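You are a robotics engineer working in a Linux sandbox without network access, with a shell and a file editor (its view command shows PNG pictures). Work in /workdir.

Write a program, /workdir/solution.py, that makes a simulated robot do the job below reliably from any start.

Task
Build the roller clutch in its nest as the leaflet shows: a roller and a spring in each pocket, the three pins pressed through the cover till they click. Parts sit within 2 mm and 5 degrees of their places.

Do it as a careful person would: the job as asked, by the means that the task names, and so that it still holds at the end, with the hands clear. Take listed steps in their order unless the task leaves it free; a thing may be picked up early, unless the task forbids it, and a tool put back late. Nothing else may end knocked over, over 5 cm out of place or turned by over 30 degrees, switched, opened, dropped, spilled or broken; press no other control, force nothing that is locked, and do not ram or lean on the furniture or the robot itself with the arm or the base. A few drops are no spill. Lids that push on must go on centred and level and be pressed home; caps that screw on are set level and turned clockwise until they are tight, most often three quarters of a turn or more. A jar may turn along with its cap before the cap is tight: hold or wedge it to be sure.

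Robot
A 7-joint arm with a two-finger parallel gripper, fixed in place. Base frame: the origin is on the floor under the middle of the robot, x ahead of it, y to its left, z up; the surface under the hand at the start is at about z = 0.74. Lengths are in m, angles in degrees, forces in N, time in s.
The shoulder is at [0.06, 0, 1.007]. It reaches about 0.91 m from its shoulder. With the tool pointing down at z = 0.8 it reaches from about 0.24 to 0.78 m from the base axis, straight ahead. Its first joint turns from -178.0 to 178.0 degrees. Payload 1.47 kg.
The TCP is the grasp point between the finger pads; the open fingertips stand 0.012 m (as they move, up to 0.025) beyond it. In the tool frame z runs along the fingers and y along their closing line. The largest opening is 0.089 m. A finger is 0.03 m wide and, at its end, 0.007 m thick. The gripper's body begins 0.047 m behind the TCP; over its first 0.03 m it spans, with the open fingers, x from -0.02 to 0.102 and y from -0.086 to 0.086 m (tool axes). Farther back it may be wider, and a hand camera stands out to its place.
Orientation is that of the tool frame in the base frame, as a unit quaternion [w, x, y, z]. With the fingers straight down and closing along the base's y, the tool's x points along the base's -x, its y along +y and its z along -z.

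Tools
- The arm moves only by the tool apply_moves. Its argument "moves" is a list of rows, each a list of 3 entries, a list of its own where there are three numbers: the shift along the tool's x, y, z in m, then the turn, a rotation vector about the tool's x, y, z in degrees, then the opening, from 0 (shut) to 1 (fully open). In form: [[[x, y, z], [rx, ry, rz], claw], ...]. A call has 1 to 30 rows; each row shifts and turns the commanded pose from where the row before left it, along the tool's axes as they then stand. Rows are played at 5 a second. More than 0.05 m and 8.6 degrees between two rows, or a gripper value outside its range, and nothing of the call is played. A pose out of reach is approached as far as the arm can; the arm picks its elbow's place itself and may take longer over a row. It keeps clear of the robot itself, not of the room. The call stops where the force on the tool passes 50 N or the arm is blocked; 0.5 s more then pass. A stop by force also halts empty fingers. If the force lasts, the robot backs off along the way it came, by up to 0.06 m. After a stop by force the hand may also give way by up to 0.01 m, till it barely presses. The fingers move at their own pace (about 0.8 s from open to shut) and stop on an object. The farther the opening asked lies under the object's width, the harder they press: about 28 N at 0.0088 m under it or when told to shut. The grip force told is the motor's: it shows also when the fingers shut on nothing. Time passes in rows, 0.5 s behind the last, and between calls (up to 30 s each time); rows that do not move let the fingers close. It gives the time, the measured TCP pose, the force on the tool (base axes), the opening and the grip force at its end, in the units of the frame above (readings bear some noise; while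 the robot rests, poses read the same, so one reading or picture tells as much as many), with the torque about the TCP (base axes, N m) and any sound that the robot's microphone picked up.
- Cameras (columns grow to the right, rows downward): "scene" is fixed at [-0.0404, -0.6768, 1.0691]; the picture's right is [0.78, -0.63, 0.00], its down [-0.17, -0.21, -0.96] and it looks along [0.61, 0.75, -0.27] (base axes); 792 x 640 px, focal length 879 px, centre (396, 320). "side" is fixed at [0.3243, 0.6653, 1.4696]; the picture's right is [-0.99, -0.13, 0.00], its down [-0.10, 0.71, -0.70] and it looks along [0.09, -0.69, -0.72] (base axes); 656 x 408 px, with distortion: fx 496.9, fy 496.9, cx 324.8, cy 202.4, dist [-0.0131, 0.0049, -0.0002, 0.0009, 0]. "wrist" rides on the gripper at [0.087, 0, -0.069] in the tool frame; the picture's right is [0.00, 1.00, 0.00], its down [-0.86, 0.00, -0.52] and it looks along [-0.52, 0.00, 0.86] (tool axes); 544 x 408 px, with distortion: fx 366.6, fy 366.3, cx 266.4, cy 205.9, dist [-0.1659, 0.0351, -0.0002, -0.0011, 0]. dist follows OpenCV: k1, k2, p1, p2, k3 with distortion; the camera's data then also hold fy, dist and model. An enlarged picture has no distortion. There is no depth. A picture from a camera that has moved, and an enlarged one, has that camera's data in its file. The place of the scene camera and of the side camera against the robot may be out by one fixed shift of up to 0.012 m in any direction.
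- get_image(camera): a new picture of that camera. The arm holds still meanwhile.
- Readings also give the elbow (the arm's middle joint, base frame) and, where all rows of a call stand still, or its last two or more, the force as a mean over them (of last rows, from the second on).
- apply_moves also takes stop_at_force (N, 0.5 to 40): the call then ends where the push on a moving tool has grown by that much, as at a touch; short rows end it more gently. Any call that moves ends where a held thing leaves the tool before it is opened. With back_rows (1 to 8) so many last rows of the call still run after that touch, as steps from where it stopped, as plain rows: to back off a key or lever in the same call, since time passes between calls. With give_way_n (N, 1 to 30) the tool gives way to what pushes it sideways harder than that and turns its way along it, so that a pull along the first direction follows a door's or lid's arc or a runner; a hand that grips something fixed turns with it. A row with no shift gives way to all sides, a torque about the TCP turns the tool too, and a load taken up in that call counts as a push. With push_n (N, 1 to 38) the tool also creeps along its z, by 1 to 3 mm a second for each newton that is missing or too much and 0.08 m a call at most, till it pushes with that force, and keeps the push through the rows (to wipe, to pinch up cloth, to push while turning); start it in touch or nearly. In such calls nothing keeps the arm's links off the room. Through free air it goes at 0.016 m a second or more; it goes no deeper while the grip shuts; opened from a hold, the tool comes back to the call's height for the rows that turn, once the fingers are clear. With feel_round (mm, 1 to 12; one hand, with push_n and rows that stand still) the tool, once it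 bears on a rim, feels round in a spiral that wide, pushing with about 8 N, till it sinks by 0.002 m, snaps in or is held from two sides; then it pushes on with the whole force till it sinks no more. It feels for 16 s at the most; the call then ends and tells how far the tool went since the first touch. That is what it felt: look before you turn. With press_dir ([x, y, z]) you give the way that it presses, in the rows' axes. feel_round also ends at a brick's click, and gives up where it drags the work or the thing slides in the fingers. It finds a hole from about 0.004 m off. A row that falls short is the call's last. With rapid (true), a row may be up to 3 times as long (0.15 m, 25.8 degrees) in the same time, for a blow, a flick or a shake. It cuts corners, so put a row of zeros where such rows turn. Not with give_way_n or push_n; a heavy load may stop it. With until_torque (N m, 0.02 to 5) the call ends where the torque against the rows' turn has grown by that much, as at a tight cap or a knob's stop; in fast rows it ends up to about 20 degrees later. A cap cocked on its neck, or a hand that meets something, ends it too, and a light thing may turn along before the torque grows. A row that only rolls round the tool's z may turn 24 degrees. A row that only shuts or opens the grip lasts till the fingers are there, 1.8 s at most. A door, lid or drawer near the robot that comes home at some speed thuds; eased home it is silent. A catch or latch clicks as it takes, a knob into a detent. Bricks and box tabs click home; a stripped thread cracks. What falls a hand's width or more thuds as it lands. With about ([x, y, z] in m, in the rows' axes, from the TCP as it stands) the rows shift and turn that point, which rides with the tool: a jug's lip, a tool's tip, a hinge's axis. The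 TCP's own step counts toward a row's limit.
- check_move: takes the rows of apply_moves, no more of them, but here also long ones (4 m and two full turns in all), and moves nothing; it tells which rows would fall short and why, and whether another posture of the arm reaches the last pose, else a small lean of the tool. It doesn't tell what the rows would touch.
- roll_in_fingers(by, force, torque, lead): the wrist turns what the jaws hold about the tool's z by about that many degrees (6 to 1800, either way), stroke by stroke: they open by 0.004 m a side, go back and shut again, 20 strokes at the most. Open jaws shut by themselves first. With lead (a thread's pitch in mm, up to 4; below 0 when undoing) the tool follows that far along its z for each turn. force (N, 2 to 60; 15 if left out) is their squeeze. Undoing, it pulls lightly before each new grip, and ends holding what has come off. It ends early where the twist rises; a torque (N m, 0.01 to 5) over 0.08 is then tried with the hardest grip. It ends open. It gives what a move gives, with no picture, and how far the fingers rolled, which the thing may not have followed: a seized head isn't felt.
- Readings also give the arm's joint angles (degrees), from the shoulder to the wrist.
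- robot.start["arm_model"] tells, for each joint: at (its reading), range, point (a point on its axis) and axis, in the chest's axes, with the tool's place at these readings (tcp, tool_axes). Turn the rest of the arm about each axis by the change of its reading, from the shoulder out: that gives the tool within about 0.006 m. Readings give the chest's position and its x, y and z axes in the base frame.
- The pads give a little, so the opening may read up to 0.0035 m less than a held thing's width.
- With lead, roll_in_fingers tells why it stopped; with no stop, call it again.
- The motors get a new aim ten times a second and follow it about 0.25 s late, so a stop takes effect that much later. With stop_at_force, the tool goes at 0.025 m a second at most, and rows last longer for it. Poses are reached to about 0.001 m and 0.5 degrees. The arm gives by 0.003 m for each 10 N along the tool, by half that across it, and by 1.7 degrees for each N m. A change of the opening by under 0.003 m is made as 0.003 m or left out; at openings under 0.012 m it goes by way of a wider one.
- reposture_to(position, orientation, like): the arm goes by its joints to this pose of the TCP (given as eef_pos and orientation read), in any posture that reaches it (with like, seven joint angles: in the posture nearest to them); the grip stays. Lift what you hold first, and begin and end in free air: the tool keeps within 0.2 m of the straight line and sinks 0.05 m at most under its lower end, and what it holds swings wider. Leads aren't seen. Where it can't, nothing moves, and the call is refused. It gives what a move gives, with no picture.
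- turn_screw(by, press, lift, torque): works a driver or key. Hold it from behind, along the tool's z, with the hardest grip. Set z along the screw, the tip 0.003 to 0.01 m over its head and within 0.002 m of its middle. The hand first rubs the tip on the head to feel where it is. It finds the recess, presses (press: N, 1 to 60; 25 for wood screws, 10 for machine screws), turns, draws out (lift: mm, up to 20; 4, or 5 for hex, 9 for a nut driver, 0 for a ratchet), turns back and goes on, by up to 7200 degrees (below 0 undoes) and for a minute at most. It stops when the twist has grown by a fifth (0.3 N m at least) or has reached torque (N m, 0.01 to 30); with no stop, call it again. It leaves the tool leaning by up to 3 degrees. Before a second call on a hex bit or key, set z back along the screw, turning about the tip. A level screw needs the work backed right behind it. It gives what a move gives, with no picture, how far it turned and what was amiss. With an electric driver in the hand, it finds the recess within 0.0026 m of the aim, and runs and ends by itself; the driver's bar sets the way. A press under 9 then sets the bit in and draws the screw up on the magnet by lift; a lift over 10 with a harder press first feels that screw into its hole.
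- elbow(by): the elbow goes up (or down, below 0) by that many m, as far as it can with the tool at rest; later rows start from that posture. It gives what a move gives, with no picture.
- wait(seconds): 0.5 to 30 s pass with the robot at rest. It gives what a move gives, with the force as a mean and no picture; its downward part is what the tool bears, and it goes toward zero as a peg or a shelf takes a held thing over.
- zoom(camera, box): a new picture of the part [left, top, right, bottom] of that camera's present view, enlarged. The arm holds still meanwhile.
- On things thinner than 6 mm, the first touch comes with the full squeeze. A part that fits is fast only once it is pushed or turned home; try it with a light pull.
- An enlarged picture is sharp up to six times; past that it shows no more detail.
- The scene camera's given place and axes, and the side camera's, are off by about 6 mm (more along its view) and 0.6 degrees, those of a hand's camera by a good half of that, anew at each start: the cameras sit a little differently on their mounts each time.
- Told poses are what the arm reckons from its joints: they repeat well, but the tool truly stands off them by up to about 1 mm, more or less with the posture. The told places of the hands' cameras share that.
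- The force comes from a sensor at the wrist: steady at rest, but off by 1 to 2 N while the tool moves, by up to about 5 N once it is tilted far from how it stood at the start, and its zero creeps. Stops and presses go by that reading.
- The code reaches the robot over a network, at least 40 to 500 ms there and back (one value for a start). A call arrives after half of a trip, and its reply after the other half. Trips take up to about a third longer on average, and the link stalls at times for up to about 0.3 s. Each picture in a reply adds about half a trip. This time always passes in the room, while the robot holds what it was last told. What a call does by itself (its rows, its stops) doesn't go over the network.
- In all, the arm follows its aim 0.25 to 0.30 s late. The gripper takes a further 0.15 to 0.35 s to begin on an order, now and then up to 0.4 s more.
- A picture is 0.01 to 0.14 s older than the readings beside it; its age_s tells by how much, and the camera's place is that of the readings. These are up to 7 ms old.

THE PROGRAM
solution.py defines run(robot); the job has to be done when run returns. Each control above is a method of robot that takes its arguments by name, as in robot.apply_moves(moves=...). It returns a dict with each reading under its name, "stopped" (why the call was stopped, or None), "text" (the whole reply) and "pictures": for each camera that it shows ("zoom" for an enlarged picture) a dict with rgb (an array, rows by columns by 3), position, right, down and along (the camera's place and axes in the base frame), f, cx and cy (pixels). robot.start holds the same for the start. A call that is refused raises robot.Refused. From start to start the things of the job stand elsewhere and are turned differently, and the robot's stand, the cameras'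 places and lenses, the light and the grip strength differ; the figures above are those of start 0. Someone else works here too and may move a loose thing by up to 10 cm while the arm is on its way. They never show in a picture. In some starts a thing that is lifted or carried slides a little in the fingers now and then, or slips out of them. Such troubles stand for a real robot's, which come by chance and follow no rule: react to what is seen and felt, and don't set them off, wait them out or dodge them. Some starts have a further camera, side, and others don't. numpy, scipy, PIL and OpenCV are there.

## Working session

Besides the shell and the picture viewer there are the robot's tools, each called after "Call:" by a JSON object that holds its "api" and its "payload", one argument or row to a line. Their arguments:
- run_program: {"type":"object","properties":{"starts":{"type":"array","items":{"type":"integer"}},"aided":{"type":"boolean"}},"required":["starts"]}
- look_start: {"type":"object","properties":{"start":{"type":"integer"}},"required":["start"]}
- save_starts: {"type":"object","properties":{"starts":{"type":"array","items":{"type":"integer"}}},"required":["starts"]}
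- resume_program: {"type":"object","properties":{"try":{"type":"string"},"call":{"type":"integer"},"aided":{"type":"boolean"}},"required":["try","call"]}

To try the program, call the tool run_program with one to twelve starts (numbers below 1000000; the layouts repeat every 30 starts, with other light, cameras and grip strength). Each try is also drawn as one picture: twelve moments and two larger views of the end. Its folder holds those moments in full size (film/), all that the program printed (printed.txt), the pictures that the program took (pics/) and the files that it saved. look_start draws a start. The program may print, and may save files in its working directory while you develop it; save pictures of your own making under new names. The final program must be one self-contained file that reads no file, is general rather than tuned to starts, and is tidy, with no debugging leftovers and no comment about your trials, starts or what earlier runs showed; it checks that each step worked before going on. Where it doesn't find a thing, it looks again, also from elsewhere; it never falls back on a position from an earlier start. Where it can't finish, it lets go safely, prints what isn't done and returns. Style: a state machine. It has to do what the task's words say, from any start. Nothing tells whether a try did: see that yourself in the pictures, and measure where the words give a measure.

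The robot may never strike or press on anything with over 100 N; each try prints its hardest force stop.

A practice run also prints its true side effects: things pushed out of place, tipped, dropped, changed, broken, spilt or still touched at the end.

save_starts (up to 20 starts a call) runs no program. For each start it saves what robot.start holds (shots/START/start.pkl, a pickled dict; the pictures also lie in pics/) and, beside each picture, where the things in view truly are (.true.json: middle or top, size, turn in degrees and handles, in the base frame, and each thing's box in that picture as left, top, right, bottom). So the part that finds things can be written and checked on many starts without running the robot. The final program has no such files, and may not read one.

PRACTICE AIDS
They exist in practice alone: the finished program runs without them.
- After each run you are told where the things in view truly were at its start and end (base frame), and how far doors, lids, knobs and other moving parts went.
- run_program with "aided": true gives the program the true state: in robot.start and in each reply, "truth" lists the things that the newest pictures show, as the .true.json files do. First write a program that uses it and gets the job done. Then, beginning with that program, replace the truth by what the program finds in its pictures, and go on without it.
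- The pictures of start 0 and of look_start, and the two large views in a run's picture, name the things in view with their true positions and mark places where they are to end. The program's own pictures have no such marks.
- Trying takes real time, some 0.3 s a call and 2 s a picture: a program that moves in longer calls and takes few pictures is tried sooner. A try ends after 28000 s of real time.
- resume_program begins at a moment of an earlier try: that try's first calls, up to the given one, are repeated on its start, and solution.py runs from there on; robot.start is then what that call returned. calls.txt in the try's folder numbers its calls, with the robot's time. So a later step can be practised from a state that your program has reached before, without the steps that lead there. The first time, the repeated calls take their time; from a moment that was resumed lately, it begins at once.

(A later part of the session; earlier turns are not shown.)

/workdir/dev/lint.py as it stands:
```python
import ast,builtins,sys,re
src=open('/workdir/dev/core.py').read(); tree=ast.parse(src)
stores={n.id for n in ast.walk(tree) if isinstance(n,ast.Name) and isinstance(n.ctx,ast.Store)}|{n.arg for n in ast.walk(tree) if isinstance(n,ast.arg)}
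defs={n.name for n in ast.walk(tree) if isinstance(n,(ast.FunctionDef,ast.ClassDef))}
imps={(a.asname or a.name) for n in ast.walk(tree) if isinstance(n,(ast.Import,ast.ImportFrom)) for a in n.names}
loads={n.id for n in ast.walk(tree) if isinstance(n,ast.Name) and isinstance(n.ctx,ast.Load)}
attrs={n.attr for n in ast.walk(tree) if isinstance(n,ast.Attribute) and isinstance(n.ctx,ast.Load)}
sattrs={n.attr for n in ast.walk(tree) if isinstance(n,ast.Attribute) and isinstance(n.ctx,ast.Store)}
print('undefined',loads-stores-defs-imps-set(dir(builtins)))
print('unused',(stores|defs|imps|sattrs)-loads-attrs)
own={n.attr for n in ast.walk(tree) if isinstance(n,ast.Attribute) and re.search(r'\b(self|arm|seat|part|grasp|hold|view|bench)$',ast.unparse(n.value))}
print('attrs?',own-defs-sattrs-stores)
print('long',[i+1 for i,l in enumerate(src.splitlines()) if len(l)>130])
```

```bash
cd /workdir && cat src/h_job.py | tail -n +291; cat dev/dbg.py; cat dev/e8.py
```

```text
        return self.survey

    def survey(self):
        """Maps the bench and all loose parts; each survey looks from other places than the last."""
        self.arm.rise(240)
        self.arm.opening = self.LOOKING_OPENING
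        self.surveys += 1
        stagger, views = (0, 30, -25, 15, -10)[(self.surveys - 1) % 5], []
        for (radius, pitch), way in zip(((365, 8), (455, 16), (585, 16), (690, 24)), (1, -1, 1, -1)):
            self.arm.unwind()
            radius += stagger
            ends = np.degrees(np.arcsin(np.clip((self.housing.p[1] + vec(-310, 310) + stagger) / radius, -0.8, 0.8)))
            count = int(np.radians(ends[1] - ends[0]) * radius / 240) + 2
            views += self.sweep(radius, pitch, np.linspace(*ends, count)[::way])
        self.bench = self.bench or Bench(self.housing, views)
        self.bench.learn(views)
        kinds = [seat.kind for seat in self.seats_of("cover", "race", "ring")[::-1] if not seat.filled]
        larger = find_large_parts(views, self.bench, kinds, [old.p for old in self.shunned if old.purpose == "look"])
        self.bench.settle(larger)
        self.part, self.parts = None, larger + find_small_parts(views, self.bench, larger)
        return self.choose if self.surveys == 1 else self.search_housing

    def search_housing(self):
        """Looks for a part that has come down on the clutch itself."""
        if not all(seat.filled for seat in self.seats_of(self.seat.kind)):
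            views = [self.look_down(twist, pitch, 190) for twist, pitch in ((70, 0), (0, 19), (-70, 0))]
            stray = find_on_housing(views, self.seat.kind, self.bench, self.built())
            if stray.score > 0.4:
                self.parts.append(stray)
        return self.choose

    # -- states: fetching a part

    def choose(self):
        """Takes the next seat in the leaflet's order, and the likeliest part for it."""
        self.unsure = False
        seat = next((seat for seat in self.seats if not seat.done), None)
        if seat is None:
            return self.finish
        if seat is not self.seat:
            self.seat, self.mishaps, self.searches, self.approaches = seat, 0, 0, 0
        parts = [part for part in self.parts if part.kind == seat.kind and self.promise(part) > 0.28 - 0.12 * self.searches]
        strays = [part for part in parts if part.level > 28]
        if seat.filled and not strays:
            return self.press
        self.part = max(strays or parts, key=self.promise, default=None)
        self.approaches += bool(self.part)
        self.searches += not self.part
        if self.searches > self.MOST_SEARCHES or self.approaches > self.MOST_APPROACHES:
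            print(f"No {seat.kind} can be found and fetched.")
            return self.finish
        return self.approach if self.part else self.survey

    def approach(self):
        """Looks closely at the part and settles on a grasp."""
        arm, part, side = self.arm, self.part, self.fitting_turn()[1]
        arm.opening = self.LOOKING_OPENING
        arm.unwind()
        grasp = best_grasp(part, side, self.obstacles(), self.shunned, bearing(part.middle))
        doubt = Grasp("look", part.middle, 0, 0, 0, 0)
        self.shunned.append(doubt)
        for _ in range(3):
            yaw, pitch = (grasp.yaw, np.clip(grasp.pitch, 0, 35)) if grasp else (bearing(part.middle), 30)
            pose = self.inspect(yaw, pitch)
            if pose is None:
                self.parts.remove(part)
                if part.score < 0.4:
                    return self.choose
                raise Mishap(f"the {part.kind} is not where it was seen")
            part.pose, part.score = pose, 1.0
            grasp = best_grasp(part, side, self.obstacles(), self.shunned, yaw)
            if grasp is None:
                doubt.purpose = "none"
                raise Mishap(f"the {part.kind} cannot be grasped where it is")
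            if abs(wrap(grasp.yaw - yaw)) < 12:
                break
        self.shunned.remove(doubt)
        self.grasp = grasp
        return self.pick

    def pick(self):
        arm, grasp, part = self.arm, self.grasp, self.part
        arm.opening = grasp.opening
        over = grasp.tool.shifted((part.corners[:, 2].max() + 4 - grasp.tool(hand_points(grasp.opening))[:, 2].min()) * UP)
        self.shunned.append(grasp)
        self.travel(self.above(over, 3, 8, self.obstacles()))
        if not arm.feel(grasp.tool, force=4) and arm.pose.p[2] > grasp.p[2] + 1.5:
            raise Mishap(f"the fingers met something on their way down to the {part.kind}")
        arm.grip(0)
        if not grasp.width - 3.5 < arm.width < grasp.width + 2:
            raise Mishap(f"the fingers closed to {arm.width:.1f} mm, not on the {part.kind}")
        self.shunned.pop()
        arm.gripped = arm.width
        self.held = arm.pose.inverse() @ part.pose
        self.held.p[1] -= self.held(part.shape.middle)[1]
        return self.carry if grasp.purpose == "fit" and not self.seat.filled else self.set_down

    def set_down(self):
        """Takes the held part to a free spot, and stands it up there if the grasp allows that."""
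        arm, part = self.arm, self.part
        stays_lying = self.grasp.purpose == "shift" and not part.upright

        def place():
            pitch = self.grasp.pitch if stays_lying else np.clip(self.righting_pitch(), SHALLOWEST - 8, STEEPEST + 4)
            return free_spot(part, self.held, pitch, self.fitting_turn()[1], self.bench, self.obstacles())

        goal, before = place(), self.held
        self.travel(goal.shifted(12 * UP))
        if self.sight_held() and self.held is not before:
            goal = place()
            self.travel(goal.shifted(12 * UP))
        arm.move(goal.shifted(5 * UP))
        arm.feel(goal.shifted(-3 * UP), force=2, stride=1.0)
        part.pose = arm.pose @ self.held
        self.let_go(25)
        return self.recover if self.unsure else self.choose

    # -- states: fitting it

    def carry(self):
        """Brings the part over its seat, and measures the housing and the part in the fingers there."""
        arm, seat, before = self.arm, self.seat, self.held
        goal = self.tool_at(seat.rim + 12)
        if seat.kind in SMALL:
            self.travel(*self.way_round(goal), goal)
            self.locate_housing(arm.look_at(self.housing((0, 0, HOUSING_TOP)), 52))
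        else:
            self.travel(goal)
        if not self.sight_held() or abs(self.righting_pitch()) > 8 or abs(self.held.p[0] - before.p[0]) > 4:
            raise Mishap(f"the {seat.kind} sits badly in the fingers")
        return self.insert

    def wedge_in(self, offset, slant):
        """Slips the spring in at a slant between the pocket's end and a roller that is in its way."""
        frame, edge = self.housing @ self.seat.pose, vec(0, -4.35, 0)
        upright = frame.inverse() @ self.tool_at(POCKET_FLOOR).shifted(offset)

        def leaning(angle, along, depth):
            """The spring's low edge that far from the pocket's end and that deep in it."""
            place = (0, POCKET_END - SPRING_PLACE - along, HOUSING_TOP - POCKET_FLOOR - depth)
            return frame @ Pose(place, turn(x=angle)) @ Pose(-edge) @ upright

        width, slope = 8.7 * np.cos(np.radians(slant)), np.tan(np.radians(slant))
        self.arm.move(self.tool_at(self.seat.rim + 6), leaning(slant, 0.5, -3))
        way = [leaning(slant, 0.5, 0.5 * slope - 0.3), leaning(slant, width + 0.5, (width + 0.5) * slope - 0.5)]
        way += [leaning(angle, 8.7 * np.cos(np.radians(angle)) + 0.5, width * slope) for angle in np.linspace(slant, 0, 5)[1:]]
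        return self.arm.feel(*way, force=12, stride=1.0)

    def attempts(self):
        """Offsets from the seat (outward, round the housing) to try in turn, each with a slant for a spring."""
        offsets = [(0, 0), (0.8, 0), (-0.8, 0), (0, 0.8), (0, -0.8), (1.7, 0), (-1.7, 0), (0, 1.6), (0, -1.6)]
        straight = [(offset, 0) for offset in offsets]
        if self.seat.kind != "spring":
            return straight
        crowding = next(seat.along for seat in self.seats_of("roller") if seat.outward == self.seat.outward)
        slanted = [((out, 0), 20 if crowding < 5 else 30) for out in (0, 0.7, -0.7, 0, 1.3, -1.3)]
        return straight[:4] + slanted[:3] + straight[5:7] if crowding < 1.2 else slanted

    def insert(self):
        """Lowers the part into its seat as far as the fingers can follow, trying round about where it catches."""
        arm, seat = self.arm, self.seat
        floor = HOUSING_TOP + COVER_PLATE * (seat.kind in ("pin", "cover"))
        tips = self.tool_at(0)(hand_points(round(arm.width)))[:, 2].min()
        foot = max(seat.pose.p[2] - 1.0, floor + 0.6 - tips)
        deep = 41.0 if seat.kind == "pin" else foot + (0.8 if seat.kind == "ring" else 2.2)
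        for offset, slant in self.attempts():
            offset = turn(z=self.housing.yaw + seat.outward) @ (*offset, 0)
            arm.move(self.tool_at(seat.rim + 2.5).shifted(offset))
            unloaded = arm.force
            if slant and not self.wedge_in(offset, slant):
                arm.move(arm.aim.shifted(6 * UP), settle=1)
                continue
            arm.feel(self.tool_at(foot).shifted(offset), force=4, stride=1.2)
            arm.work_down(self.tool_at(deep).p[2], unloaded, 14 if seat.kind in ("pin", "cover") or slant else 8)
            reached = (arm.pose @ self.held).p[2]
            if reached < HOLDS[seat.kind].entered:
                arm.relax(unloaded)
                self.let_go(seat.rim + self.part.shape.height + 3 - reached - tips)
                self.parts.remove(self.part)
                seat.felt = seat.kind in ("roller", "spring") and reached < deep + 0.5
                return self.check if seat.felt else self.press
            arm.move(arm.aim.shifted((seat.rim + 2.5 - reached + arm.pose.p[2] - arm.aim.p[2]) * UP), settle=1)
        raise Mishap(f"the {seat.kind} does not go into its place")

    def press(self):
        """Presses the part home with the fingertips, and feels whether its top is where it should be."""
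        arm, seat, hold = self.arm, self.seat, HOLDS[self.seat.kind]
        top = seat.pose.p[2] + SHAPES[seat.kind].height
        top = max(top, HOUSING_TOP) if seat.kind in SMALL else top
        spot = self.housing(seat.pose.p + hold.offset * toward(seat.outward))
        goal = tool_pose((*spot[:2], top + fingertip(hold.pressing[0])), self.fitting_turn()[0])
        arm.grip(hold.pressing[0])
        self.travel(goal.shifted(max(62 - top, 18) * UP))
        unloaded, clicks = arm.force, arm.clicks
        if arm.feel(goal.shifted(4 * UP), force=4, stride=2.5):
            arm.feel(goal.shifted(-3 * UP), force=4, stride=1.0)
        arm.work_down(goal.p[2] + 0.8, unloaded, hold.pressing[1])
        proud = arm.pose.p[2] - goal.p[2]
        arm.move(goal.shifted(max(70 - top, 25) * UP), settle=1)
        seat.felt = -2 < proud < (1.9 if arm.clicks > clicks else 1.4)
        if not seat.felt:
            raise Mishap(f"the top of the {seat.kind} is {proud:.1f} mm off its height")
        return self.check

    def check(self):
        """Looks whether the part is in its seat; after a mishap, and at the end of a step, at all seats of its kind."""
        seat, alike = self.seat, self.seats_of(self.seat.kind)
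        twist = np.clip(wrap(self.arm.aim.yaw - bearing(self.housing.p)), -70, 70)
        view = self.look_down(twist, 19, 160)
        if seat.kind != "cover":
            self.locate_housing(view)
        for other in alike if self.unsure or seat is alike[-1] else [seat]:
            self.look_into(other, view)
        if seat.kind == "cover" and seat.filled:
            self.locate_housing(view)
        if self.unsure:
            return self.survey
        if not seat.filled:
            raise Mishap(f"the {seat.kind} is not seen in its place")
        return self.choose

    # -- states: trouble and the end

    def recover(self):
        """Sets down what is still held, gets clear and looks at everything afresh."""
        arm = self.arm
        if arm.gripped and self.mishaps <= self.MOST_MISHAPS + 1:
            arm.move(arm.aim.shifted(30 * UP))
            return self.set_down
        self.held = None
        arm.grip(min(arm.width + 8, FULL_OPENING))
        arm.rise(150)
        if self.mishaps > self.MOST_MISHAPS:
            return self.finish
        arm.unwind()
        return self.check if self.bench else self.find_housing

    def finish(self):
        self.arm.rise(220)
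        return None


def run(robot):
    Job(robot).run()


# ================= development logging
import time as _t, os as _os, sys as _sys, random as _random
_CFG=dict(drop=0,displace=0,drops=0,stop=99,mishaps=5)
#CFG
np.set_printoptions(precision=2,suppress=True,linewidth=200)
_LOG=open('log.txt','w'); _N=[0]; _J=[None]; _T={}; _RNG=_random.Random(); _L={}
_NAMES={'clutch roller':'roller','accordion spring':'spring','bronze thrust ring':'ring','inner race':'race','clutch cover':'cover','locking pin':'pin'}
def _p(*a): print(*a,file=_LOG,flush=True)
def _draw(v,shape,pose,name):
    im=v.rgb[...,::-1].copy()
    for u in v.trace(shape,pose)[1]: cv2.circle(im,tuple(np.int32(u*16)),13,(0,0,255),-1,cv2.LINE_AA,4)
    cv2.imwrite(f'o{_N[0]:04d}_{name}.jpg',im)
def _things(o):
    t=o.get('truth') or []
    if isinstance(t,dict): t=t.get('things',[])
    return [(_NAMES[x['name']],np.array(x['centre'])*1e3-[0,0,740],x['yaw'],x['tilt']) for x in t if x['name'] in _NAMES]
class _R:
    def __init__(s,r): s.r=r; s.start=r.start; s.Refused=r.Refused; s.drops=0
    def __getattr__(s,k):
        def f(**kw):
            j=_J[0]; o=None
            if k=='apply_moves' and j.arm.gripped and s.drops<_CFG['drops'] and _L.get('state') in('carry','insert'):
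                rows=kw['moves']; rate=_CFG['drop'].get(j.part.kind,0) if isinstance(_CFG['drop'],dict) else _CFG['drop']
                at=next((i for i in range(len(rows)) if _RNG.random()<rate),None)
                if at is not None:
                    s.drops+=1; w=(j.arm.width+3.5)/89
                    cut=rows[:at]+[[r[0],r[1],w] for r in (rows[at:at+3]+[[[0,0,0],[0,0,0],0]]*3)[:4]]
                    o=dict(s.r.apply_moves(**{**kw,'moves':cut[:30]})); o['stopped']='INJECTED the held thing left the tool'
            if o is None: o=getattr(s.r,k)(**kw)
            _N[0]+=1
            if k=='zoom': _T['now']=_things(o); _T.setdefault('all',[]).extend(_T['now'])
            else:
                a=j.arm; p=1000*vec(*o['eef_pos'])-a.origin
                opt={x:y for x,y in kw.items() if x not in('moves','position','orientation','like')}
                extra=[x for x in o if x not in ('stopped','text','clock','eef_pos','orientation','ft_force','ft_torque','grip_width','gripper_force','joint angles','elbow','chest position','chest axes','pictures','truth','mean force',"joints allow a turn about the tool's z of") and not x.startswith('stopped in')]
                _p(f"   #{_N[0]} t{o['clock']} {k} n{len(kw.get('moves',[]))} {opt or ''} p{np.round(p,1)} e{np.round(p-a.aim.p,1)} w{o['grip_width']*1e3:.1f} F{o['ft_force']} J{np.int32(o['joint angles']).tolist()}",(o['stopped'] or '')[:90])
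                if extra and k!='elbow': _p('  NOTE',_N[0],{x:o[x] for x in extra})
            return o
        return f
def _wrap(cls,name,after):
    g=getattr(cls,name)
    def f(*a,**k):
        r=g(*a,**k); after(r,*a,**k); return r
    f.__name__=name; setattr(cls,name,f)
def _locals(cls,name,after):
    """calls after(locals, result) when the method returns"""
    g=getattr(cls,name); code=g.__code__
    def f(*a,**k):
        box={}
        def prof(fr,ev,arg):
            if ev=='return' and fr.f_code is code: box.update(fr.f_locals)
        old=_sys.getprofile(); _sys.setprofile(prof)
        try: return g(*a,**k)
        finally:
            _sys.setprofile(old)
            try: after(box)
            except Exception as e: _p('  (log)',name,repr(e))
    f.__name__=name; setattr(cls,name,f)
def _state(name):
    g=getattr(Job,name)
    def f(s):
        _L['state']=name
        _p(f"{name} #{_N[0]} {s.seat.kind}{s.seats.index(s.seat)}")
        if name=='survey': _T['all']=[]
        if name=='approach' and s.seats.index(s.seat)>=_CFG['stop']: return s.finish
        try: return g(s)
        except Exception as e: _p('!!',name,repr(e)); raise
    f.__name__=name; setattr(Job,name,f)
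def _d(p): return f'{p.kind} {np.round(p.middle,1)} y{p.pose.yaw:.0f} t{p.pose.tilt:.0f}{"m" if np.linalg.det(p.pose.axes)<0 else ""} s{p.score:.2f}'
def _near(kind,p):
    c=[t for t in _T.get('now',[]) if t[0]==kind and np.linalg.norm(t[1]-p)<14]
    return min(c,key=lambda t:np.linalg.norm(t[1]-p)) if c else None
def _surveyed(r,s):
    _p('  parts',' | '.join(_d(p) for p in s.parts if p.score>0.25))
    seen=[]
    for t in _T['all']:
        if any(np.linalg.norm(t[1]-q)<3 for q in seen): continue
        seen.append(t[1])
        if not any(p.kind==t[0] and np.linalg.norm(p.middle-t[1])<7 for p in s.parts+s.built()):
            _p(f'  MISSED {t[0]} {t[1]} r{apart(t[1],s.housing.p):.0f} y{t[2]} t{t[3]}')
_wrap(Job,'search_housing',_surveyed)
_wrap(Job,'survey',lambda r,s:_surveyed(r,s) if s.surveys==1 else 0)
_wrap(Job,'approach',lambda r,s:_p(f'  grasp {s.grasp.purpose} {s.grasp.p} tw{wrap(s.grasp.yaw-bearing(s.grasp.p)):.0f} pitch{s.grasp.pitch} c{s.grasp.cost:.2f} o{s.grasp.opening}') if r==s.pick else 0)
def _sh(b):
    _p(f"  housing {b['self'].housing.p[:2]} yaw{b['self'].housing.yaw:.2f} z{b['pose'].p[2]:.1f} s{b['score']:.2f}")
_locals(Job,'locate_housing',_sh)
def _hd(b):
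    s=b['self']; e=b['held']; h=b['tool'].inverse()@b['pose']; m=b['shape'].middle
    t=_near(s.part.kind,(s.arm.pose@e)(m)); tr=f" true{np.round(s.arm.pose.inverse()(t[1]+[0,0,740]-s.arm.origin)-e(m),1)} t{t[3]}" if t else ''
    _p(f"  held exp{e.p} dfoot{h.p-e.p} dmid{h(m)-e(m)} rot{Rotation.from_matrix(h.axes@e.axes.T).as_rotvec(degrees=True)} s{b['score']:.2f}{tr}"); _draw(b['view'],b['shape'],b['pose'],'held')
_locals(Job,'sight_held',_hd)
_locals(Job,'insert',lambda b:_p(f"  reached {b['reached']:.1f} offset {np.round(turn(z=-b['self'].housing.yaw-b['seat'].outward)@b['offset'],1)[:2]} slant {b['slant']}"))
def _li(b):
    s,seat,e=b['self'],b['seat'],b['error']; t=_near(seat.kind,b['pose'](SHAPES[seat.kind].middle))
    tr=f" true{np.round(b['place'].inverse()(t[1])-SHAPES[seat.kind].middle,1)} y{wrap(t[2]-b['place'].yaw,180 if seat.kind=='spring' else 120):.0f} t{t[3]}" if t else ''
    _p(f"  seat {seat.kind}{s.seats.index(seat)} {int(seat.filled)} d{np.round(e.p,1)} y{e.yaw:.1f} s{b['score']:.2f}{tr}")
_locals(Job,'look_into',_li)
_locals(Job,'press',lambda b:_p(f"  proud {b['proud']:.1f} clicks {b['arm'].clicks}"))
_wrap(Job,'gauge',lambda r,s:_p(f'  origin {s.arm.origin}'))
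_ta=Job.tool_at
def _tool_at(s,foot):
    p=_ta(s,foot)
    if s.seat.kind=='roller' and _CFG['displace']:
        t=_L.setdefault(id(s.seat),_RNG.uniform(1.5,9.3) if _RNG.random()<_CFG['displace'] else 0)
        p=p.shifted(t*toward(s.housing.yaw+s.seat.outward+90))
    return p
Job.tool_at=_tool_at
_id=identify
def identify(views,kinds,spot,level,reach,hue=None):
    r=_id(views,kinds,spot,level,reach,hue)
    if reach==6:
        t=_near(kinds[0],r.middle if r else spot)
        _p('  inspect',_d(r) if r else None,'foot',r.level.round(1) if r else '','moved',np.round(r.middle-spot,1) if r else '',f'true{t[1]} y{t[2]} t{t[3]}' if t else '')
        if r:
            for i,v in enumerate(views): _draw(v,r.shape,r.pose,f'part{i}')
    return r
_foh=find_on_housing
def find_on_housing(*a):
    r=_foh(*a); _p('  stray',_d(r)); return r
_cal=reconcile
def reconcile(v,p):
    r=_cal(v,p); _p('  calib',len(v),r[0].p,Rotation.from_matrix(r[0].axes).as_rotvec(degrees=True),r[1].p,r[1].yaw); return r
for _n in ('find_housing','calibrate','survey','search_housing','approach','pick','set_down','carry','insert','press','check','recover','finish'): _state(_n)
def run(robot):
    import resource,traceback
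    _RNG.seed(int(np.asarray(robot.start['pictures']['wrist']['rgb'],int).sum())+_CFG.get('seed',0))
    j=Job(_R(robot)); _J[0]=j; j.MOST_MISHAPS=_CFG['mishaps']
    try: j.run()
    except Exception: _p('CRASH',traceback.format_exc()); raise
    _p('cpu',round(_t.process_time()),'done',sum(s.done for s in j.seats),'clock',j.arm.reply['clock'])
import sys,time; sys.path.insert(0,'/workdir/dev')
from ortho import *
for run in sys.argv[1:]:
    T,H,view,S=surveys(run); V=[view(n) for n in S[0]]; b=Bench(H,V); b.learn(V)
    e=ndimage.binary_opening(b.yellow & (GRID[..., 1] > H.p[1]), np.ones((30, 1))); q=GRID[e]-H.p; r=GRID[b.yellow&grown(e,10)]-H.p
    print(run,q.min(0)[:2].round(),q.max(0)[:2].round(),'raw',r.min(0)[:2].round(),r.max(0)[:2].round())
```

```bash
cd /workdir && cat src/b_shapes.py src/c_vision.py src/e_find.py
```

```text
# ---------------------------------------------------------------- models of the parts

def circle(radius, z, centre=(0, 0), count=None):
    """Points on a level circle, each followed by its tangent."""
    a = np.linspace(0, 2 * np.pi, count or int(16 + 2 * radius), endpoint=False)
    return np.c_[centre[0] + radius * np.cos(a), centre[1] + radius * np.sin(a), z + 0 * a, -np.sin(a), np.cos(a), 0 * a]


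def line(a, b):
    """Points on a straight edge, each followed by its tangent."""
    a, b = vec(*a), vec(*b)
    length = np.linalg.norm(b - a)
    t = np.linspace(0, 1, int(length / 1.5) + 3)[1:-1, None]
    return np.c_[a + t * (b - a), np.tile((b - a) / length, (len(t), 1))]


class Shape:
    """A solid swept round its z axis, with the edges that it shows in a picture."""
    RAY = vec(0.5, 1, 2, 3.5, 5.5, 8, 11, 15, 20, 26, 33, 42)

    def __init__(self, profile, edges, walls=()):
        self.edges, self.walls = np.vstack(edges), walls
        self.radius, self.height = np.max(profile, axis=0)
        self.middle = vec(0, 0, self.height / 2)
        self.hull = np.vstack([circle(r, z, count=24)[:, :3] for r, z in profile])
        solid = np.zeros((int(self.height * 10) + 5, int(self.radius * 10) + 5), np.uint8)
        cv2.fillPoly(solid, [np.int32(np.array(profile) * 10)], 1)
        solid[0] = 0
        self.solid = cv2.erode(solid, np.ones((5, 5), np.uint8)) > 0

    def radial(self, points):
        return np.hypot(points[..., 0], points[..., 1])

    def outline(self, eye):
        """The edges seen from `eye` (in the part's frame), flanks of round walls included."""
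        edges = [self.edges]
        for radius, low, high in self.walls:
            if np.hypot(*eye[:2]) > 2 * radius:
                spread = np.degrees(np.arccos(radius / np.hypot(*eye[:2])))
                for side in (-spread, spread):
                    foot = radius * toward(heading(eye) + side)
                    edges.append(line(foot + low * UP, foot + high * UP))
        edges = np.vstack(edges)
        sight = eye - edges[:, :3]
        sight /= np.linalg.norm(sight, axis=1, keepdims=True)
        probes = edges[:, None, :3] + sight[:, None] * self.RAY[:, None]
        rows = np.clip(probes[..., 2] * 10, 0, self.solid.shape[0] - 1).astype(int)
        columns = np.clip(self.radial(probes) * 10, 0, self.solid.shape[1] - 1).astype(int)
        end_on = np.abs((sight * edges[:, 3:]).sum(1)) > 0.97
        return edges[~self.solid[rows, columns].any(1) & ~end_on]


class SpringShape(Shape):
    """The folded strip fills a prism whose long faces are slightly slanted."""
    HALF_LENGTH, HALF_WIDTH, SLANT, HEIGHT = 5.2, 3.7, -0.117, 19.0

    def __init__(self, end_only=False):
        a, b, h = self.HALF_LENGTH, self.HALF_WIDTH, self.HEIGHT
        corners = [(x, y + self.SLANT * x) for x, y in ((a, b), (-a, b), (-a, -b), (a, -b))]
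        edges = []
        for first, second in zip(corners, corners[1:] + corners[:1]):
            edges.append(line((*first, h), (*second, h)))
            if not end_only:
                edges += [line((*first, 0), (*second, 0)), line((*first, 0), (*first, h))]
        super().__init__([(0, 0), (a, 0), (a, h), (0, h)], edges)
        self.hull = np.array(list(product((-5.25, 5.25), (-4.35, 4.35), (0, h))))

    def radial(self, points):
        across = np.abs(points[..., 1] - self.SLANT * points[..., 0]) * self.HALF_LENGTH / self.HALF_WIDTH
        return np.maximum(np.abs(points[..., 0]), across)


def turned(profile, rims, walls, more=()):
    return Shape(profile, [circle(*rim) for rim in rims] + list(more), walls)


HOUSING_TOP, POCKET_FLOOR, RING_SEAT, PLATE_TOP, COVER_PLATE = 44.0, 24.0, 16.0, 12.0, 6.0
PIN_CIRCLE, FIRST_HOLE, SPRING_PLACE, POCKET_END = 42.17, -22.05, 11.0, 15.85


def housing_shape():
    pocket = [(25, -7.29), (37.4, -7.29), (38.03, 6.55), (36.97, 16.65), (24.21, 16.65), (24.21, 9)]
    rim = np.vstack([line((*a, HOUSING_TOP), (*b, HOUSING_TOP)) for a, b in zip(pocket, pocket[1:])])
    pockets = [(rim.reshape(-1, 3) @ turn(z=60 * k).T).reshape(-1, 6) for k in range(6)]
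    holes = [circle(3.9, HOUSING_TOP, PIN_CIRCLE * toward(FIRST_HOLE + 120 * k)) for k in range(3)]
    profile = [(25, PLATE_TOP), (50, PLATE_TOP), (50, HOUSING_TOP), (25, HOUSING_TOP)]
    return turned(profile, [(49.75, HOUSING_TOP)], [], pockets + holes)


SHAPES = {
    "housing": housing_shape(),
    "ring": turned([(17, 0), (24, 0), (24, 7.4), (23.4, 8), (17.6, 8), (17, 7.4)],
                   [(23.4, 8), (17.6, 8), (24, 7.4), (17, 7.4), (24, 0.5)], []),
    "race": turned([(17, 0), (24, 0), (24, 19.4), (23.4, 20), (21, 20), (21, 32.5), (19.5, 34), (17.8, 34), (17, 33.2)],
                   [(19.5, 34), (17.8, 34), (21, 32.5), (17, 33.2), (23.4, 20), (24, 0.5)], [(24, 1, 19), (21, 21, 32)]),
    "cover": turned([(21.3, 0), (50.5, 0), (50.5, 5.4), (50, 6), (28.3, 6), (28.3, 16.3), (27.6, 17), (22, 17), (21.3, 16.3)],
                    [(50, 6), (27.6, 17), (22, 17)], [],
                    [circle(3.9, 6, PIN_CIRCLE * toward(120 * k)) for k in range(3)]),
    "roller": turned([(0, 0), (5.2, 0), (6, 0.8), (6, 18.2), (5.2, 19), (0, 19)],
                     [(5.2, 19), (6, 18.2), (6, 0.8), (5.2, 0)], [(6, 1, 18)]),
    "spring": SpringShape(),
    "spring end": SpringShape(end_only=True),
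    "roller end": turned([(0, 18), (6, 18), (5.2, 19), (0, 19)], [], [], [circle(5.2, 19, count=60)]),
    "pin": turned([(0, 0), (2.4, 0), (3, 0.6), (3, 16), (6, 16), (6, 24), (5, 25), (0, 25)],
                  [(5, 25), (6, 24), (6, 16), (3, 0.6)], [(6, 16, 24), (3, 1, 16)]),
}


# ---------------------------------------------------------------- pictures and model fitting

def camera_mount():
    along = vec(-0.517, 0, 0.856) / np.hypot(0.517, 0.856)
    return Pose((87.0, 0, -69.3), np.c_[(0, 1, 0), np.cross(along, (0, 1, 0)), along])


MOUNT = camera_mount()


class View:
    """An enlarged wrist picture with its camera's place and its edges."""

    def __init__(self, picture, mount_error, origin=ROUGH_BENCH):
        axes = Rotation.from_matrix(np.c_[picture["right"], picture["down"], picture["along"]]).as_matrix()
        self.told = Pose(1000 * vec(*picture["position"]) - origin, axes)
        self.camera = self.told @ mount_error
        self.f, self.centre = picture["f"], vec(picture["cx"], picture["cy"]) - 0.5
        self.rgb = np.asarray(picture["rgb"])
        self.size = vec(*self.rgb.shape[1::-1])
        self.hidden = np.zeros(self.rgb.shape[:2], np.uint8)
        self.image = cv2.GaussianBlur(np.log(self.rgb.astype(np.float32) + 40), (0, 0), 0.9)
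        red, green, blue = cv2.split(np.log(cv2.GaussianBlur(self.rgb.astype(np.float32), (0, 0), 2) + 3))
        self.hue, self.light = np.dstack([green - (red + blue) / 2, blue - red]), green
        gx, gy = (cv2.Sobel(self.image, -1, a, 1 - a, scale=1 / 8) for a in (1, 0))
        strongest = (gx ** 2 + gy ** 2).argmax(2)[..., None]
        gx, gy = (np.take_along_axis(g, strongest, 2)[..., 0] for g in (gx, gy))
        self.slope = np.hypot(gx, gy)
        self.faint = max(3.5 * float(np.median(self.slope)), 0.006)
        scaled = [np.clip(g * 100 / self.faint, -20000, 20000).astype(np.int16) for g in (gx, gy)]
        self.edge = cv2.Canny(*scaled, 100, 200, L2gradient=True) > 0
        self.normal = np.arctan2(gy, gx)
        self.fields = {}

    @property
    def tool(self):
        return self.told @ MOUNT.inverse()

    def project(self, points):
        q = (points - self.camera.p) @ self.camera.axes
        return q[..., :2] / np.maximum(q[..., 2:], 1) * self.f + self.centre

    def onto_level(self, pixels, z):
        rays = np.c_[(pixels - self.centre) / self.f, np.ones(len(pixels))] @ self.camera.axes.T
        return self.camera.p + rays * (z - self.camera.p[2]) / np.minimum(rays[:, 2:], -0.05)

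    def scale(self, point):
        """Pixels for each mm at that point."""
        return self.f / max((point - self.camera.p) @ self.camera.axes[:, 2], 1)

    def shows(self, pixels, margin=3):
        inside = ((pixels > margin) & (pixels < self.size - 1 - margin)).all(-1)
        return inside & (self.lookup(self.hidden, pixels) == 0)

    def lookup(self, image, pixels):
        at = np.clip(np.rint(pixels), 0, self.size - 1).astype(int)
        return image[at[..., 1], at[..., 0]]

    def copy(self):
        twin = copy(self)
        twin.hidden = self.hidden.copy()
        return twin

    def hide(self, points):
        """Leaves out what lies behind the convex body with these corners."""
        cv2.fillConvexPoly(self.hidden, cv2.convexHull(np.int32(self.project(points))), 1)
        self.edge, self.fields = self.edge & (self.hidden == 0), {}

    def field(self, blur):
        """Edge directions (as doubled angles), spread over `blur` pixels."""
        blur = round(max(blur, 1))
        if blur not in self.fields:
            doubled = np.dstack([np.cos(2 * self.normal), np.sin(2 * self.normal)]) * self.edge[..., None]
            spread = cv2.GaussianBlur(doubled, (0, 0), blur) * 2.5 * blur
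            self.fields[blur] = spread / np.maximum(np.linalg.norm(spread, axis=2, keepdims=True), 1)
        return self.fields[blur]

    def trace(self, shape, pose):
        """Where the model's edges fall in the picture: points in space, pixels and normals."""
        edges = shape.outline(pose.inverse()(self.camera.p))
        points = pose(edges[:, :3])
        pixels = self.project(points)
        along = self.project(points + 0.01 * edges[:, 3:] @ pose.axes.T) - pixels
        normals = along[:, ::-1] * (1, -1) / np.linalg.norm(along, axis=1, keepdims=True)
        keep = self.shows(pixels)
        return points[keep], pixels[keep], normals[keep]

    def nearest_edges(self, pixels, normals, reach):
        """How far along each normal the picture's edge lies (pixels), and how clear it is (0 to 1)."""
        stride = max(0.5, reach / 12)
        steps = np.arange(-np.ceil(reach / stride) - 2, np.ceil(reach / stride) + 2.5) * stride
        across = pixels[:, None] + normals[:, None] * steps[:, None]
        profile = 0
        for side in (-1.5, 0, 1.5):
            at = (across + side * (normals[:, ::-1] * (1, -1))[:, None]).astype(np.float32)
            profile = profile + cv2.remap(self.image, at, None, cv2.INTER_LINEAR, borderMode=cv2.BORDER_REPLICATE)
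        slope = np.abs(profile[:, 2:] - profile[:, :-2]).max(2) / (6 * stride * self.faint)
        before, here, after, steps = slope[:, :-2], slope[:, 1:-1], slope[:, 2:], steps[2:-2]
        merit = ((here > before) & (here >= after)) * np.minimum(here, 4) * np.exp(-(steps / reach) ** 2)
        best = np.arange(len(pixels)), merit.argmax(1)
        bend = np.minimum(before[best] - 2 * here[best] + after[best], -1e-6)
        offset = steps[best[1]] + stride * np.clip((before[best] - after[best]) / (2 * bend), -0.5, 0.5)
        skew = np.cos(self.lookup(self.normal, pixels + normals * offset[:, None]) - np.arctan2(*normals.T[::-1]))
        return offset, (merit[best] > 0) * np.clip(here[best] - 0.6, 0, 1) * (np.abs(skew) > 0.85)


def slide(views, shape, pose, reach, stride=1.0):
    """Tries all level shifts within `reach`; gives the best pose and how well its edges agree."""
    steps = np.arange(-reach, reach + 0.01, stride)
    shifts = np.array([(x, y, 0) for x in steps for y in steps])
    total, count = np.zeros(len(shifts)), 20
    for view in views:
        points, pixels, normals = view.trace(shape, pose)
        middle = pose(shape.middle)
        moved = pixels + (view.project(middle + shifts) - view.project(middle))[:, None]
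        doubled = np.c_[normals[:, 0] ** 2 - normals[:, 1] ** 2, 2 * normals[:, 0] * normals[:, 1]]
        total += np.einsum("snk,nk->s", view.lookup(view.field(0.8 * stride * view.scale(middle)), moved), doubled)
        count += len(points)
    return pose.shifted(shifts[total.argmax()]), total.max() / count


LEVEL = vec(5, 5, 0, 0, 0, 20)
STANDING = vec(5, 5, 2, 0, 0, 20)
FREE = vec(5, 5, 3, 15, 15, 20)


def fit(views, shape, pose, play=LEVEL, reach=1.6, frame=np.eye(3)):
    """Draws a model onto the edges of the pictures; gives its pose and the share of its edges found.

    `play` tells how far it may shift along and turn about the axes of `frame`.
    """
    moved, score = np.zeros(6), 0.0
    for span in (reach, reach, 0.6 * reach, 0.6, 0.4, 0.3, 0.3):
        middle = pose(shape.middle)
        rows, gaps, weights, found = [], [], [], []
        for view in views:
            points, pixels, normals = view.trace(shape, pose)
            if len(points) == 0:
                continue
            scale = view.scale(middle)
            window = max(span * scale, 1.5)
            offset, clear = view.nearest_edges(pixels, normals, window)
            pull = np.stack([((view.project(points + 0.01 * axis) - pixels) * normals).sum(1) * 100 for axis in frame.T], 1)
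            rows.append(np.c_[pull, np.radians(np.cross((points - middle) @ frame, pull))] * play / scale)
            gaps.append(offset / scale)
            weights.append(clear / (1 + (2.5 * offset / window) ** 2))
            found.append(clear * np.exp(-(offset / max(0.25 * scale, 1.0)) ** 2))
        if not rows:
            return pose, 0.0
        rows, gaps, weights, found = map(np.concatenate, (rows, gaps, weights, found))
        step = np.linalg.solve(rows.T * weights @ rows + 0.5 * np.eye(6), rows.T * weights @ gaps - 0.5 * moved)
        moved += step
        spin = turn(*frame @ (step * play)[3:])
        pose = Pose(middle + spin @ (pose.p - middle) + frame @ (step * play)[:3], spin @ pose.axes)
        score = found.sum() / (len(found) + 10)
    return pose, score


def match(view, shape, pose, reach, play):
    """The pose within `reach` of that one which fits the picture best, and its score."""
    return fit([view], shape, slide([view], shape, pose, reach, 0.5)[0], play, 0.8)


# ---------------------------------------------------------------- finding the parts

SMALL = ("roller", "spring", "pin")
MIRROR = np.diag([1.0, -1.0, 1.0])      # a spring that stands on its other end looks like its mirror image
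CELL, CORNER, CELLS = 2.0, vec(120, -900), (450, 900)
GRID = np.dstack([*(np.indices(CELLS) * CELL + CORNER[:, None, None]), np.zeros(CELLS)])


@dataclass(eq=False)
class Part:
    kind: str
    pose: Pose
    score: float = 0.0

    @property
    def shape(self):
        return SHAPES[self.kind]

    @property
    def middle(self):
        return self.pose(self.shape.middle)

    @property
    def corners(self):
        return self.pose(self.shape.hull)

    @property
    def level(self):
        """The height of its lowest point."""
        return self.corners[:, 2].min()

    @property
    def upright(self):
        tilt = self.pose.tilt
        tilt = tilt if self.kind in ("pin", "race", "cover") else min(tilt, 180 - tilt)
        return tilt < (8 if self.kind in SMALL else 3)


def cell_of(points):
    at = np.clip(np.rint((np.asarray(points)[..., :2] - CORNER) / CELL), 0, vec(*CELLS) - 1).astype(int)
    return at[..., 0], at[..., 1]


def from_point(p):
    return np.hypot(GRID[..., 0] - p[0], GRID[..., 1] - p[1])


def level_edges(view, z):
    """A picture's edge pixels laid on a level: places, directions of their normals, and length of each."""
    rows, columns = np.nonzero(view.edge)
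    pixels, angle = np.c_[columns, rows].astype(float), view.normal[rows, columns]
    points = view.onto_level(pixels, z)
    along = view.onto_level(pixels + np.c_[-np.sin(angle), np.cos(angle)], z) - points
    return points, np.arctan2(along[:, 0], -along[:, 1]), np.linalg.norm(along, axis=1)


def peaks(votes, least, spacing, most):
    found = np.argwhere((votes == ndimage.maximum_filter(votes, int(spacing / CELL))) & (votes > least))
    return [GRID[i, j] for i, j in sorted(found, key=lambda at: -votes[at[0], at[1]])[:most]]


def round_spots(views, rims, where):
    """Places where level circles (radius, height) may have their centre."""
    votes = np.zeros(CELLS)
    for view in views:
        tally = np.zeros(CELLS)
        for radius, z in rims:
            points, angle, length = level_edges(view, z)
            for side in (-radius, radius):
                centres = points[:, :2] + side * np.c_[np.cos(angle), np.sin(angle)]
                np.add.at(tally, cell_of(centres), length / radius)
        votes = np.maximum(votes, cv2.GaussianBlur(tally, (0, 0), 1.2))
    return peaks(votes * where, 0.08, 30, 6)


def small_spots(views, where):
    """Places where edges of all directions crowd together, as they do round a small part."""
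    votes, weights = np.zeros(CELLS), np.full(CELLS, 1e-3)
    for view in views:
        points, angle, length = level_edges(view, 13)
        sums = np.zeros((3, *CELLS))
        for layer, weight in zip(sums, (1, np.cos(2 * angle), np.sin(2 * angle))):
            np.add.at(layer, cell_of(points), length * weight)
            layer[:] = cv2.GaussianBlur(layer, (0, 0), 5 / CELL) / CELL ** 2
        steepness = view.camera.p[2] / np.hypot(view.camera.p[2], from_point(view.camera.p))
        weight = view.shows(view.project(GRID + 13 * UP), 12) * steepness ** 6
        votes += weight * (sums[0] - np.hypot(sums[1], sums[2]))
        weights += weight
    return [spot for spot in peaks(votes / weights, 0.07, 14, 600) if where[cell_of(spot)]]


def attitudes(kind):
    """The ways in which a part of this kind may stand, lean or lie."""
    def spun(axes, period, step):
        return [turn(z=angle) @ axes for angle in range(0, period, step)]

    level, lying = np.eye(3), turn(y=90)
    if kind == "housing":
        return spun(level, 120, 4)
    if kind == "roller":
        return [level] + spun(lying, 180, 20) + spun(turn(y=50), 360, 45)
    if kind == "pin":
        return [level, turn(y=180)] + spun(turn(y=84), 360, 20) + spun(turn(y=35), 360, 30) + spun(turn(y=60), 360, 30)
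    if kind == "spring":
        return [*spun(level, 180, 15), *spun(MIRROR, 180, 15), *spun(lying, 360, 15), *spun(lying @ turn(z=90), 360, 15)]
    leaning = spun(turn(y=10), 360, 60) + spun(turn(y=21), 360, 30) + spun(turn(y=32), 360, 20)
    return [level] + leaning + (spun(lying, 360, 15) if kind == "race" else [])


def resting(kind, axes, spot, level):
    """The pose with that attitude whose middle is over `spot` and whose lowest point is on `level`."""
    shape = SHAPES[kind]
    p = spot - axes @ shape.middle
    return Pose((p[0], p[1], level - (shape.hull @ axes[2]).min()), axes)


def seeing(views, point, most=4, margin=6):
    """The pictures that show a point, the most central first."""
    shown = [view for view in views if view.shows(view.project(point), margin * view.scale(point))]
    return sorted(shown, key=lambda view: np.abs(view.project(point) / view.size - 0.5).max())[:most]


def colour_at(views, point, bench_hue):
    """Blueness and brightness (as log ratios) of a small patch, against those of the bench."""
    shades = []
    for view in views:
        patch = view.project(point + np.array(list(product((-1.5, 0, 1.5), (-1.5, 0, 1.5), (0,)))))
        shades.append((np.median(view.lookup(view.hue, patch)[:, 1]) - bench_hue[1],
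                       np.median(view.lookup(view.light, patch)) - np.percentile(view.light[::8, ::8], 65)))
    return np.median(shades, axis=0)


def colour_suits(views, part, bench_hue):
    """Springs are blue, pins have a black head, the ring is bronze, and rollers are grey unless they mirror something."""
    point = part.pose({"pin": (0, 0, 20.5), "ring": (20.5, 0, 8)}.get(part.kind, part.shape.middle))
    blueness, brightness = colour_at(views, point, bench_hue)
    if part.kind == "roller":
        return any(abs(blue) < 0.3 and bright > -1.1 for blue, bright in (colour_at([view], point, bench_hue) for view in views))
    suits = {"spring": blueness > 0.35, "pin": abs(blueness) < 0.3 and brightness < -0.5, "ring": blueness < -0.3}
    return suits.get(part.kind, True)


def match_holes(views, pose):
    """The cover turned about its own axis till its holes lie where the pictures show them."""
    turned_poses = [pose @ Pose(axes=turn(z=angle)) for angle in range(0, 120, 4)]
    return max(turned_poses, key=lambda trial: slide(views, SHAPES["cover"], trial, 0, 1.5)[1])


def identify(views, kinds, spot, level, reach, bench_hue=None):
    """The part, of one of these kinds, that best explains the pictures near a spot; None if none does."""
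    trials = []
    for kind in kinds:
        stride = 1.5 if reach > 7 or kind not in SMALL else 1.0
        slid = [slide(views, SHAPES[kind], resting(kind, axes, spot, level), reach, stride) for axes in attitudes(kind)]
        ranked = sorted(slid, key=lambda trial: -trial[1] - 0.05 * (trial[0].tilt == 0))
        for pose, _ in ranked[:5 if kind == "spring" else 3]:
            part = Part(kind, pose)
            play = STANDING if part.upright else FREE
            if kind == "cover":
                pose = match_holes(views, fit(views, part.shape, pose, play * (1, 1, 2, 1, 1, 0), 2.5)[0])
            if kind == "housing" or colour_suits(views, part, bench_hue):
                part.pose, part.score = fit(views, part.shape, pose, play)
                trials.append((part.score + 0.06 * (play is STANDING), part))
    return max(trials, key=lambda trial: trial[0], default=(0, None))[1]
```

```bash
cd /workdir && ./build.sh && python3 dev/lint.py; python3 -c "import ast;ast.parse(open('solution.py').read())"; cat build.sh; cat dev/sum.py
```

```text
undefined {'trouble'}
unused {'__matmul__', '__call__', '_'}
attrs? set()
long []
#!/bin/sh
# build.sh final | build.sh ["drop=0.02,drops=3"]
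cd /workdir; cat src/[a-h]_*.py > dev/core.py
if [ "$1" = final ]; then cp dev/core.py solution.py; else cat dev/core.py dev/dbg.py | sed "s/^#CFG/_CFG.update($1)/" > solution.py; fi
python3 -m py_compile solution.py
import sys,re,glob
for d in sorted(glob.glob(f'/workdir/runs/{sys.argv[1]}*')):
    A=open(d+'/log.txt').read().splitlines(); L=[l for l in A if not l.startswith('   #')]; T='\n'.join(L)
    print('==',d.split('/')[-1],L[-1][:60] if L[-1].startswith('cpu') else 'CUT '+L[-1][:100])
    cur='';out=[];st=''
    for i,l in enumerate(A):
        g=re.match(r'(\w+) #(\d+) (\w*)',l)
        if g: cur=g[3]; n=g[2]; st=g[1]
        if l.startswith('!!'): out.append(f'\n  !{cur}#{n} '+re.sub(r"; the commanded.*|Mishap|the move ended early |stopped in |[()']| out of the fingers",'',l[3:])[:80]+('*' if 'INJECTED' in A[i-1]+A[i-2] else ''))
        if l.startswith('  MISSED'): out.append('['+re.sub(r'[ .]+',' ',l.strip())+']')
        g=re.match(r'  stray (.*) s(0\.(3[0-9]|[4-9].))',l)
        if g: out.append('['+re.sub(r' +',' ',l.strip())+']')
        if 'reposture' in l: out.append('[unwind]')
        g=re.match(r'  grasp (shift|erect).*pitch(\d+|-\d+)',l)
        if g: out.append(f'[{g[1]} {cur} p{g[2]}]')
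        g=re.match(r'  held .*dfoot\[(.*?)\] dmid.*rot\[(.*?)\] s(\S+)(.*)',l)
        if g:
            a=[float(x) for x in g[1].split()]; r=[float(x) for x in g[2].split()]
            if abs(a[0]*.77+a[2]*.64)>1.5 or abs(a[2])>2.5 or abs(r[1])>3 or float(g[3])<0.35: out.append(f'[slid {cur}#{n} x{a[0]:.1f} z{a[2]:.1f} r{r[1]:.0f} s{g[3]}{re.sub(" +"," ",g[4])}]')
        g=re.match(r'  reached (\S+) offset \[(.*?)\] slant (\d+)',l)
        if g and (any(float(x) for x in g[2].split()) or g[3]!='0'): out.append(f'[{cur} {",".join(g[2].split())}{" slant" if g[3]!="0" else ""}]')
        g=re.match(r'  proud (\S+)',l)
        if g and abs(float(g[1]))>0.9: out.append(f'[{cur} PROUD {g[1]}]')
        g=re.match(r'  inspect (None|.* s0.[0-3])',l)
        if g: out.append(f'[unseen {cur}#{n}]')
    print(' ',' '.join(out))
    P={};Q={}
    for g in re.finditer(r'seat (\w+) 1 d\[(.*?)\] y(\S+) s\S+(?: true.*y(\S+))?',T): P[g[1]]=g
    print('  t',*[g[2].split()[1] for k,g in P.items() if k[:2]=='ro'],'| yaw',*[g[3]+(f'({g[4]})' if g[4] else '') for k,g in P.items() if k[0] in'sc'],'| snaps',T.count("'snap'"))
```

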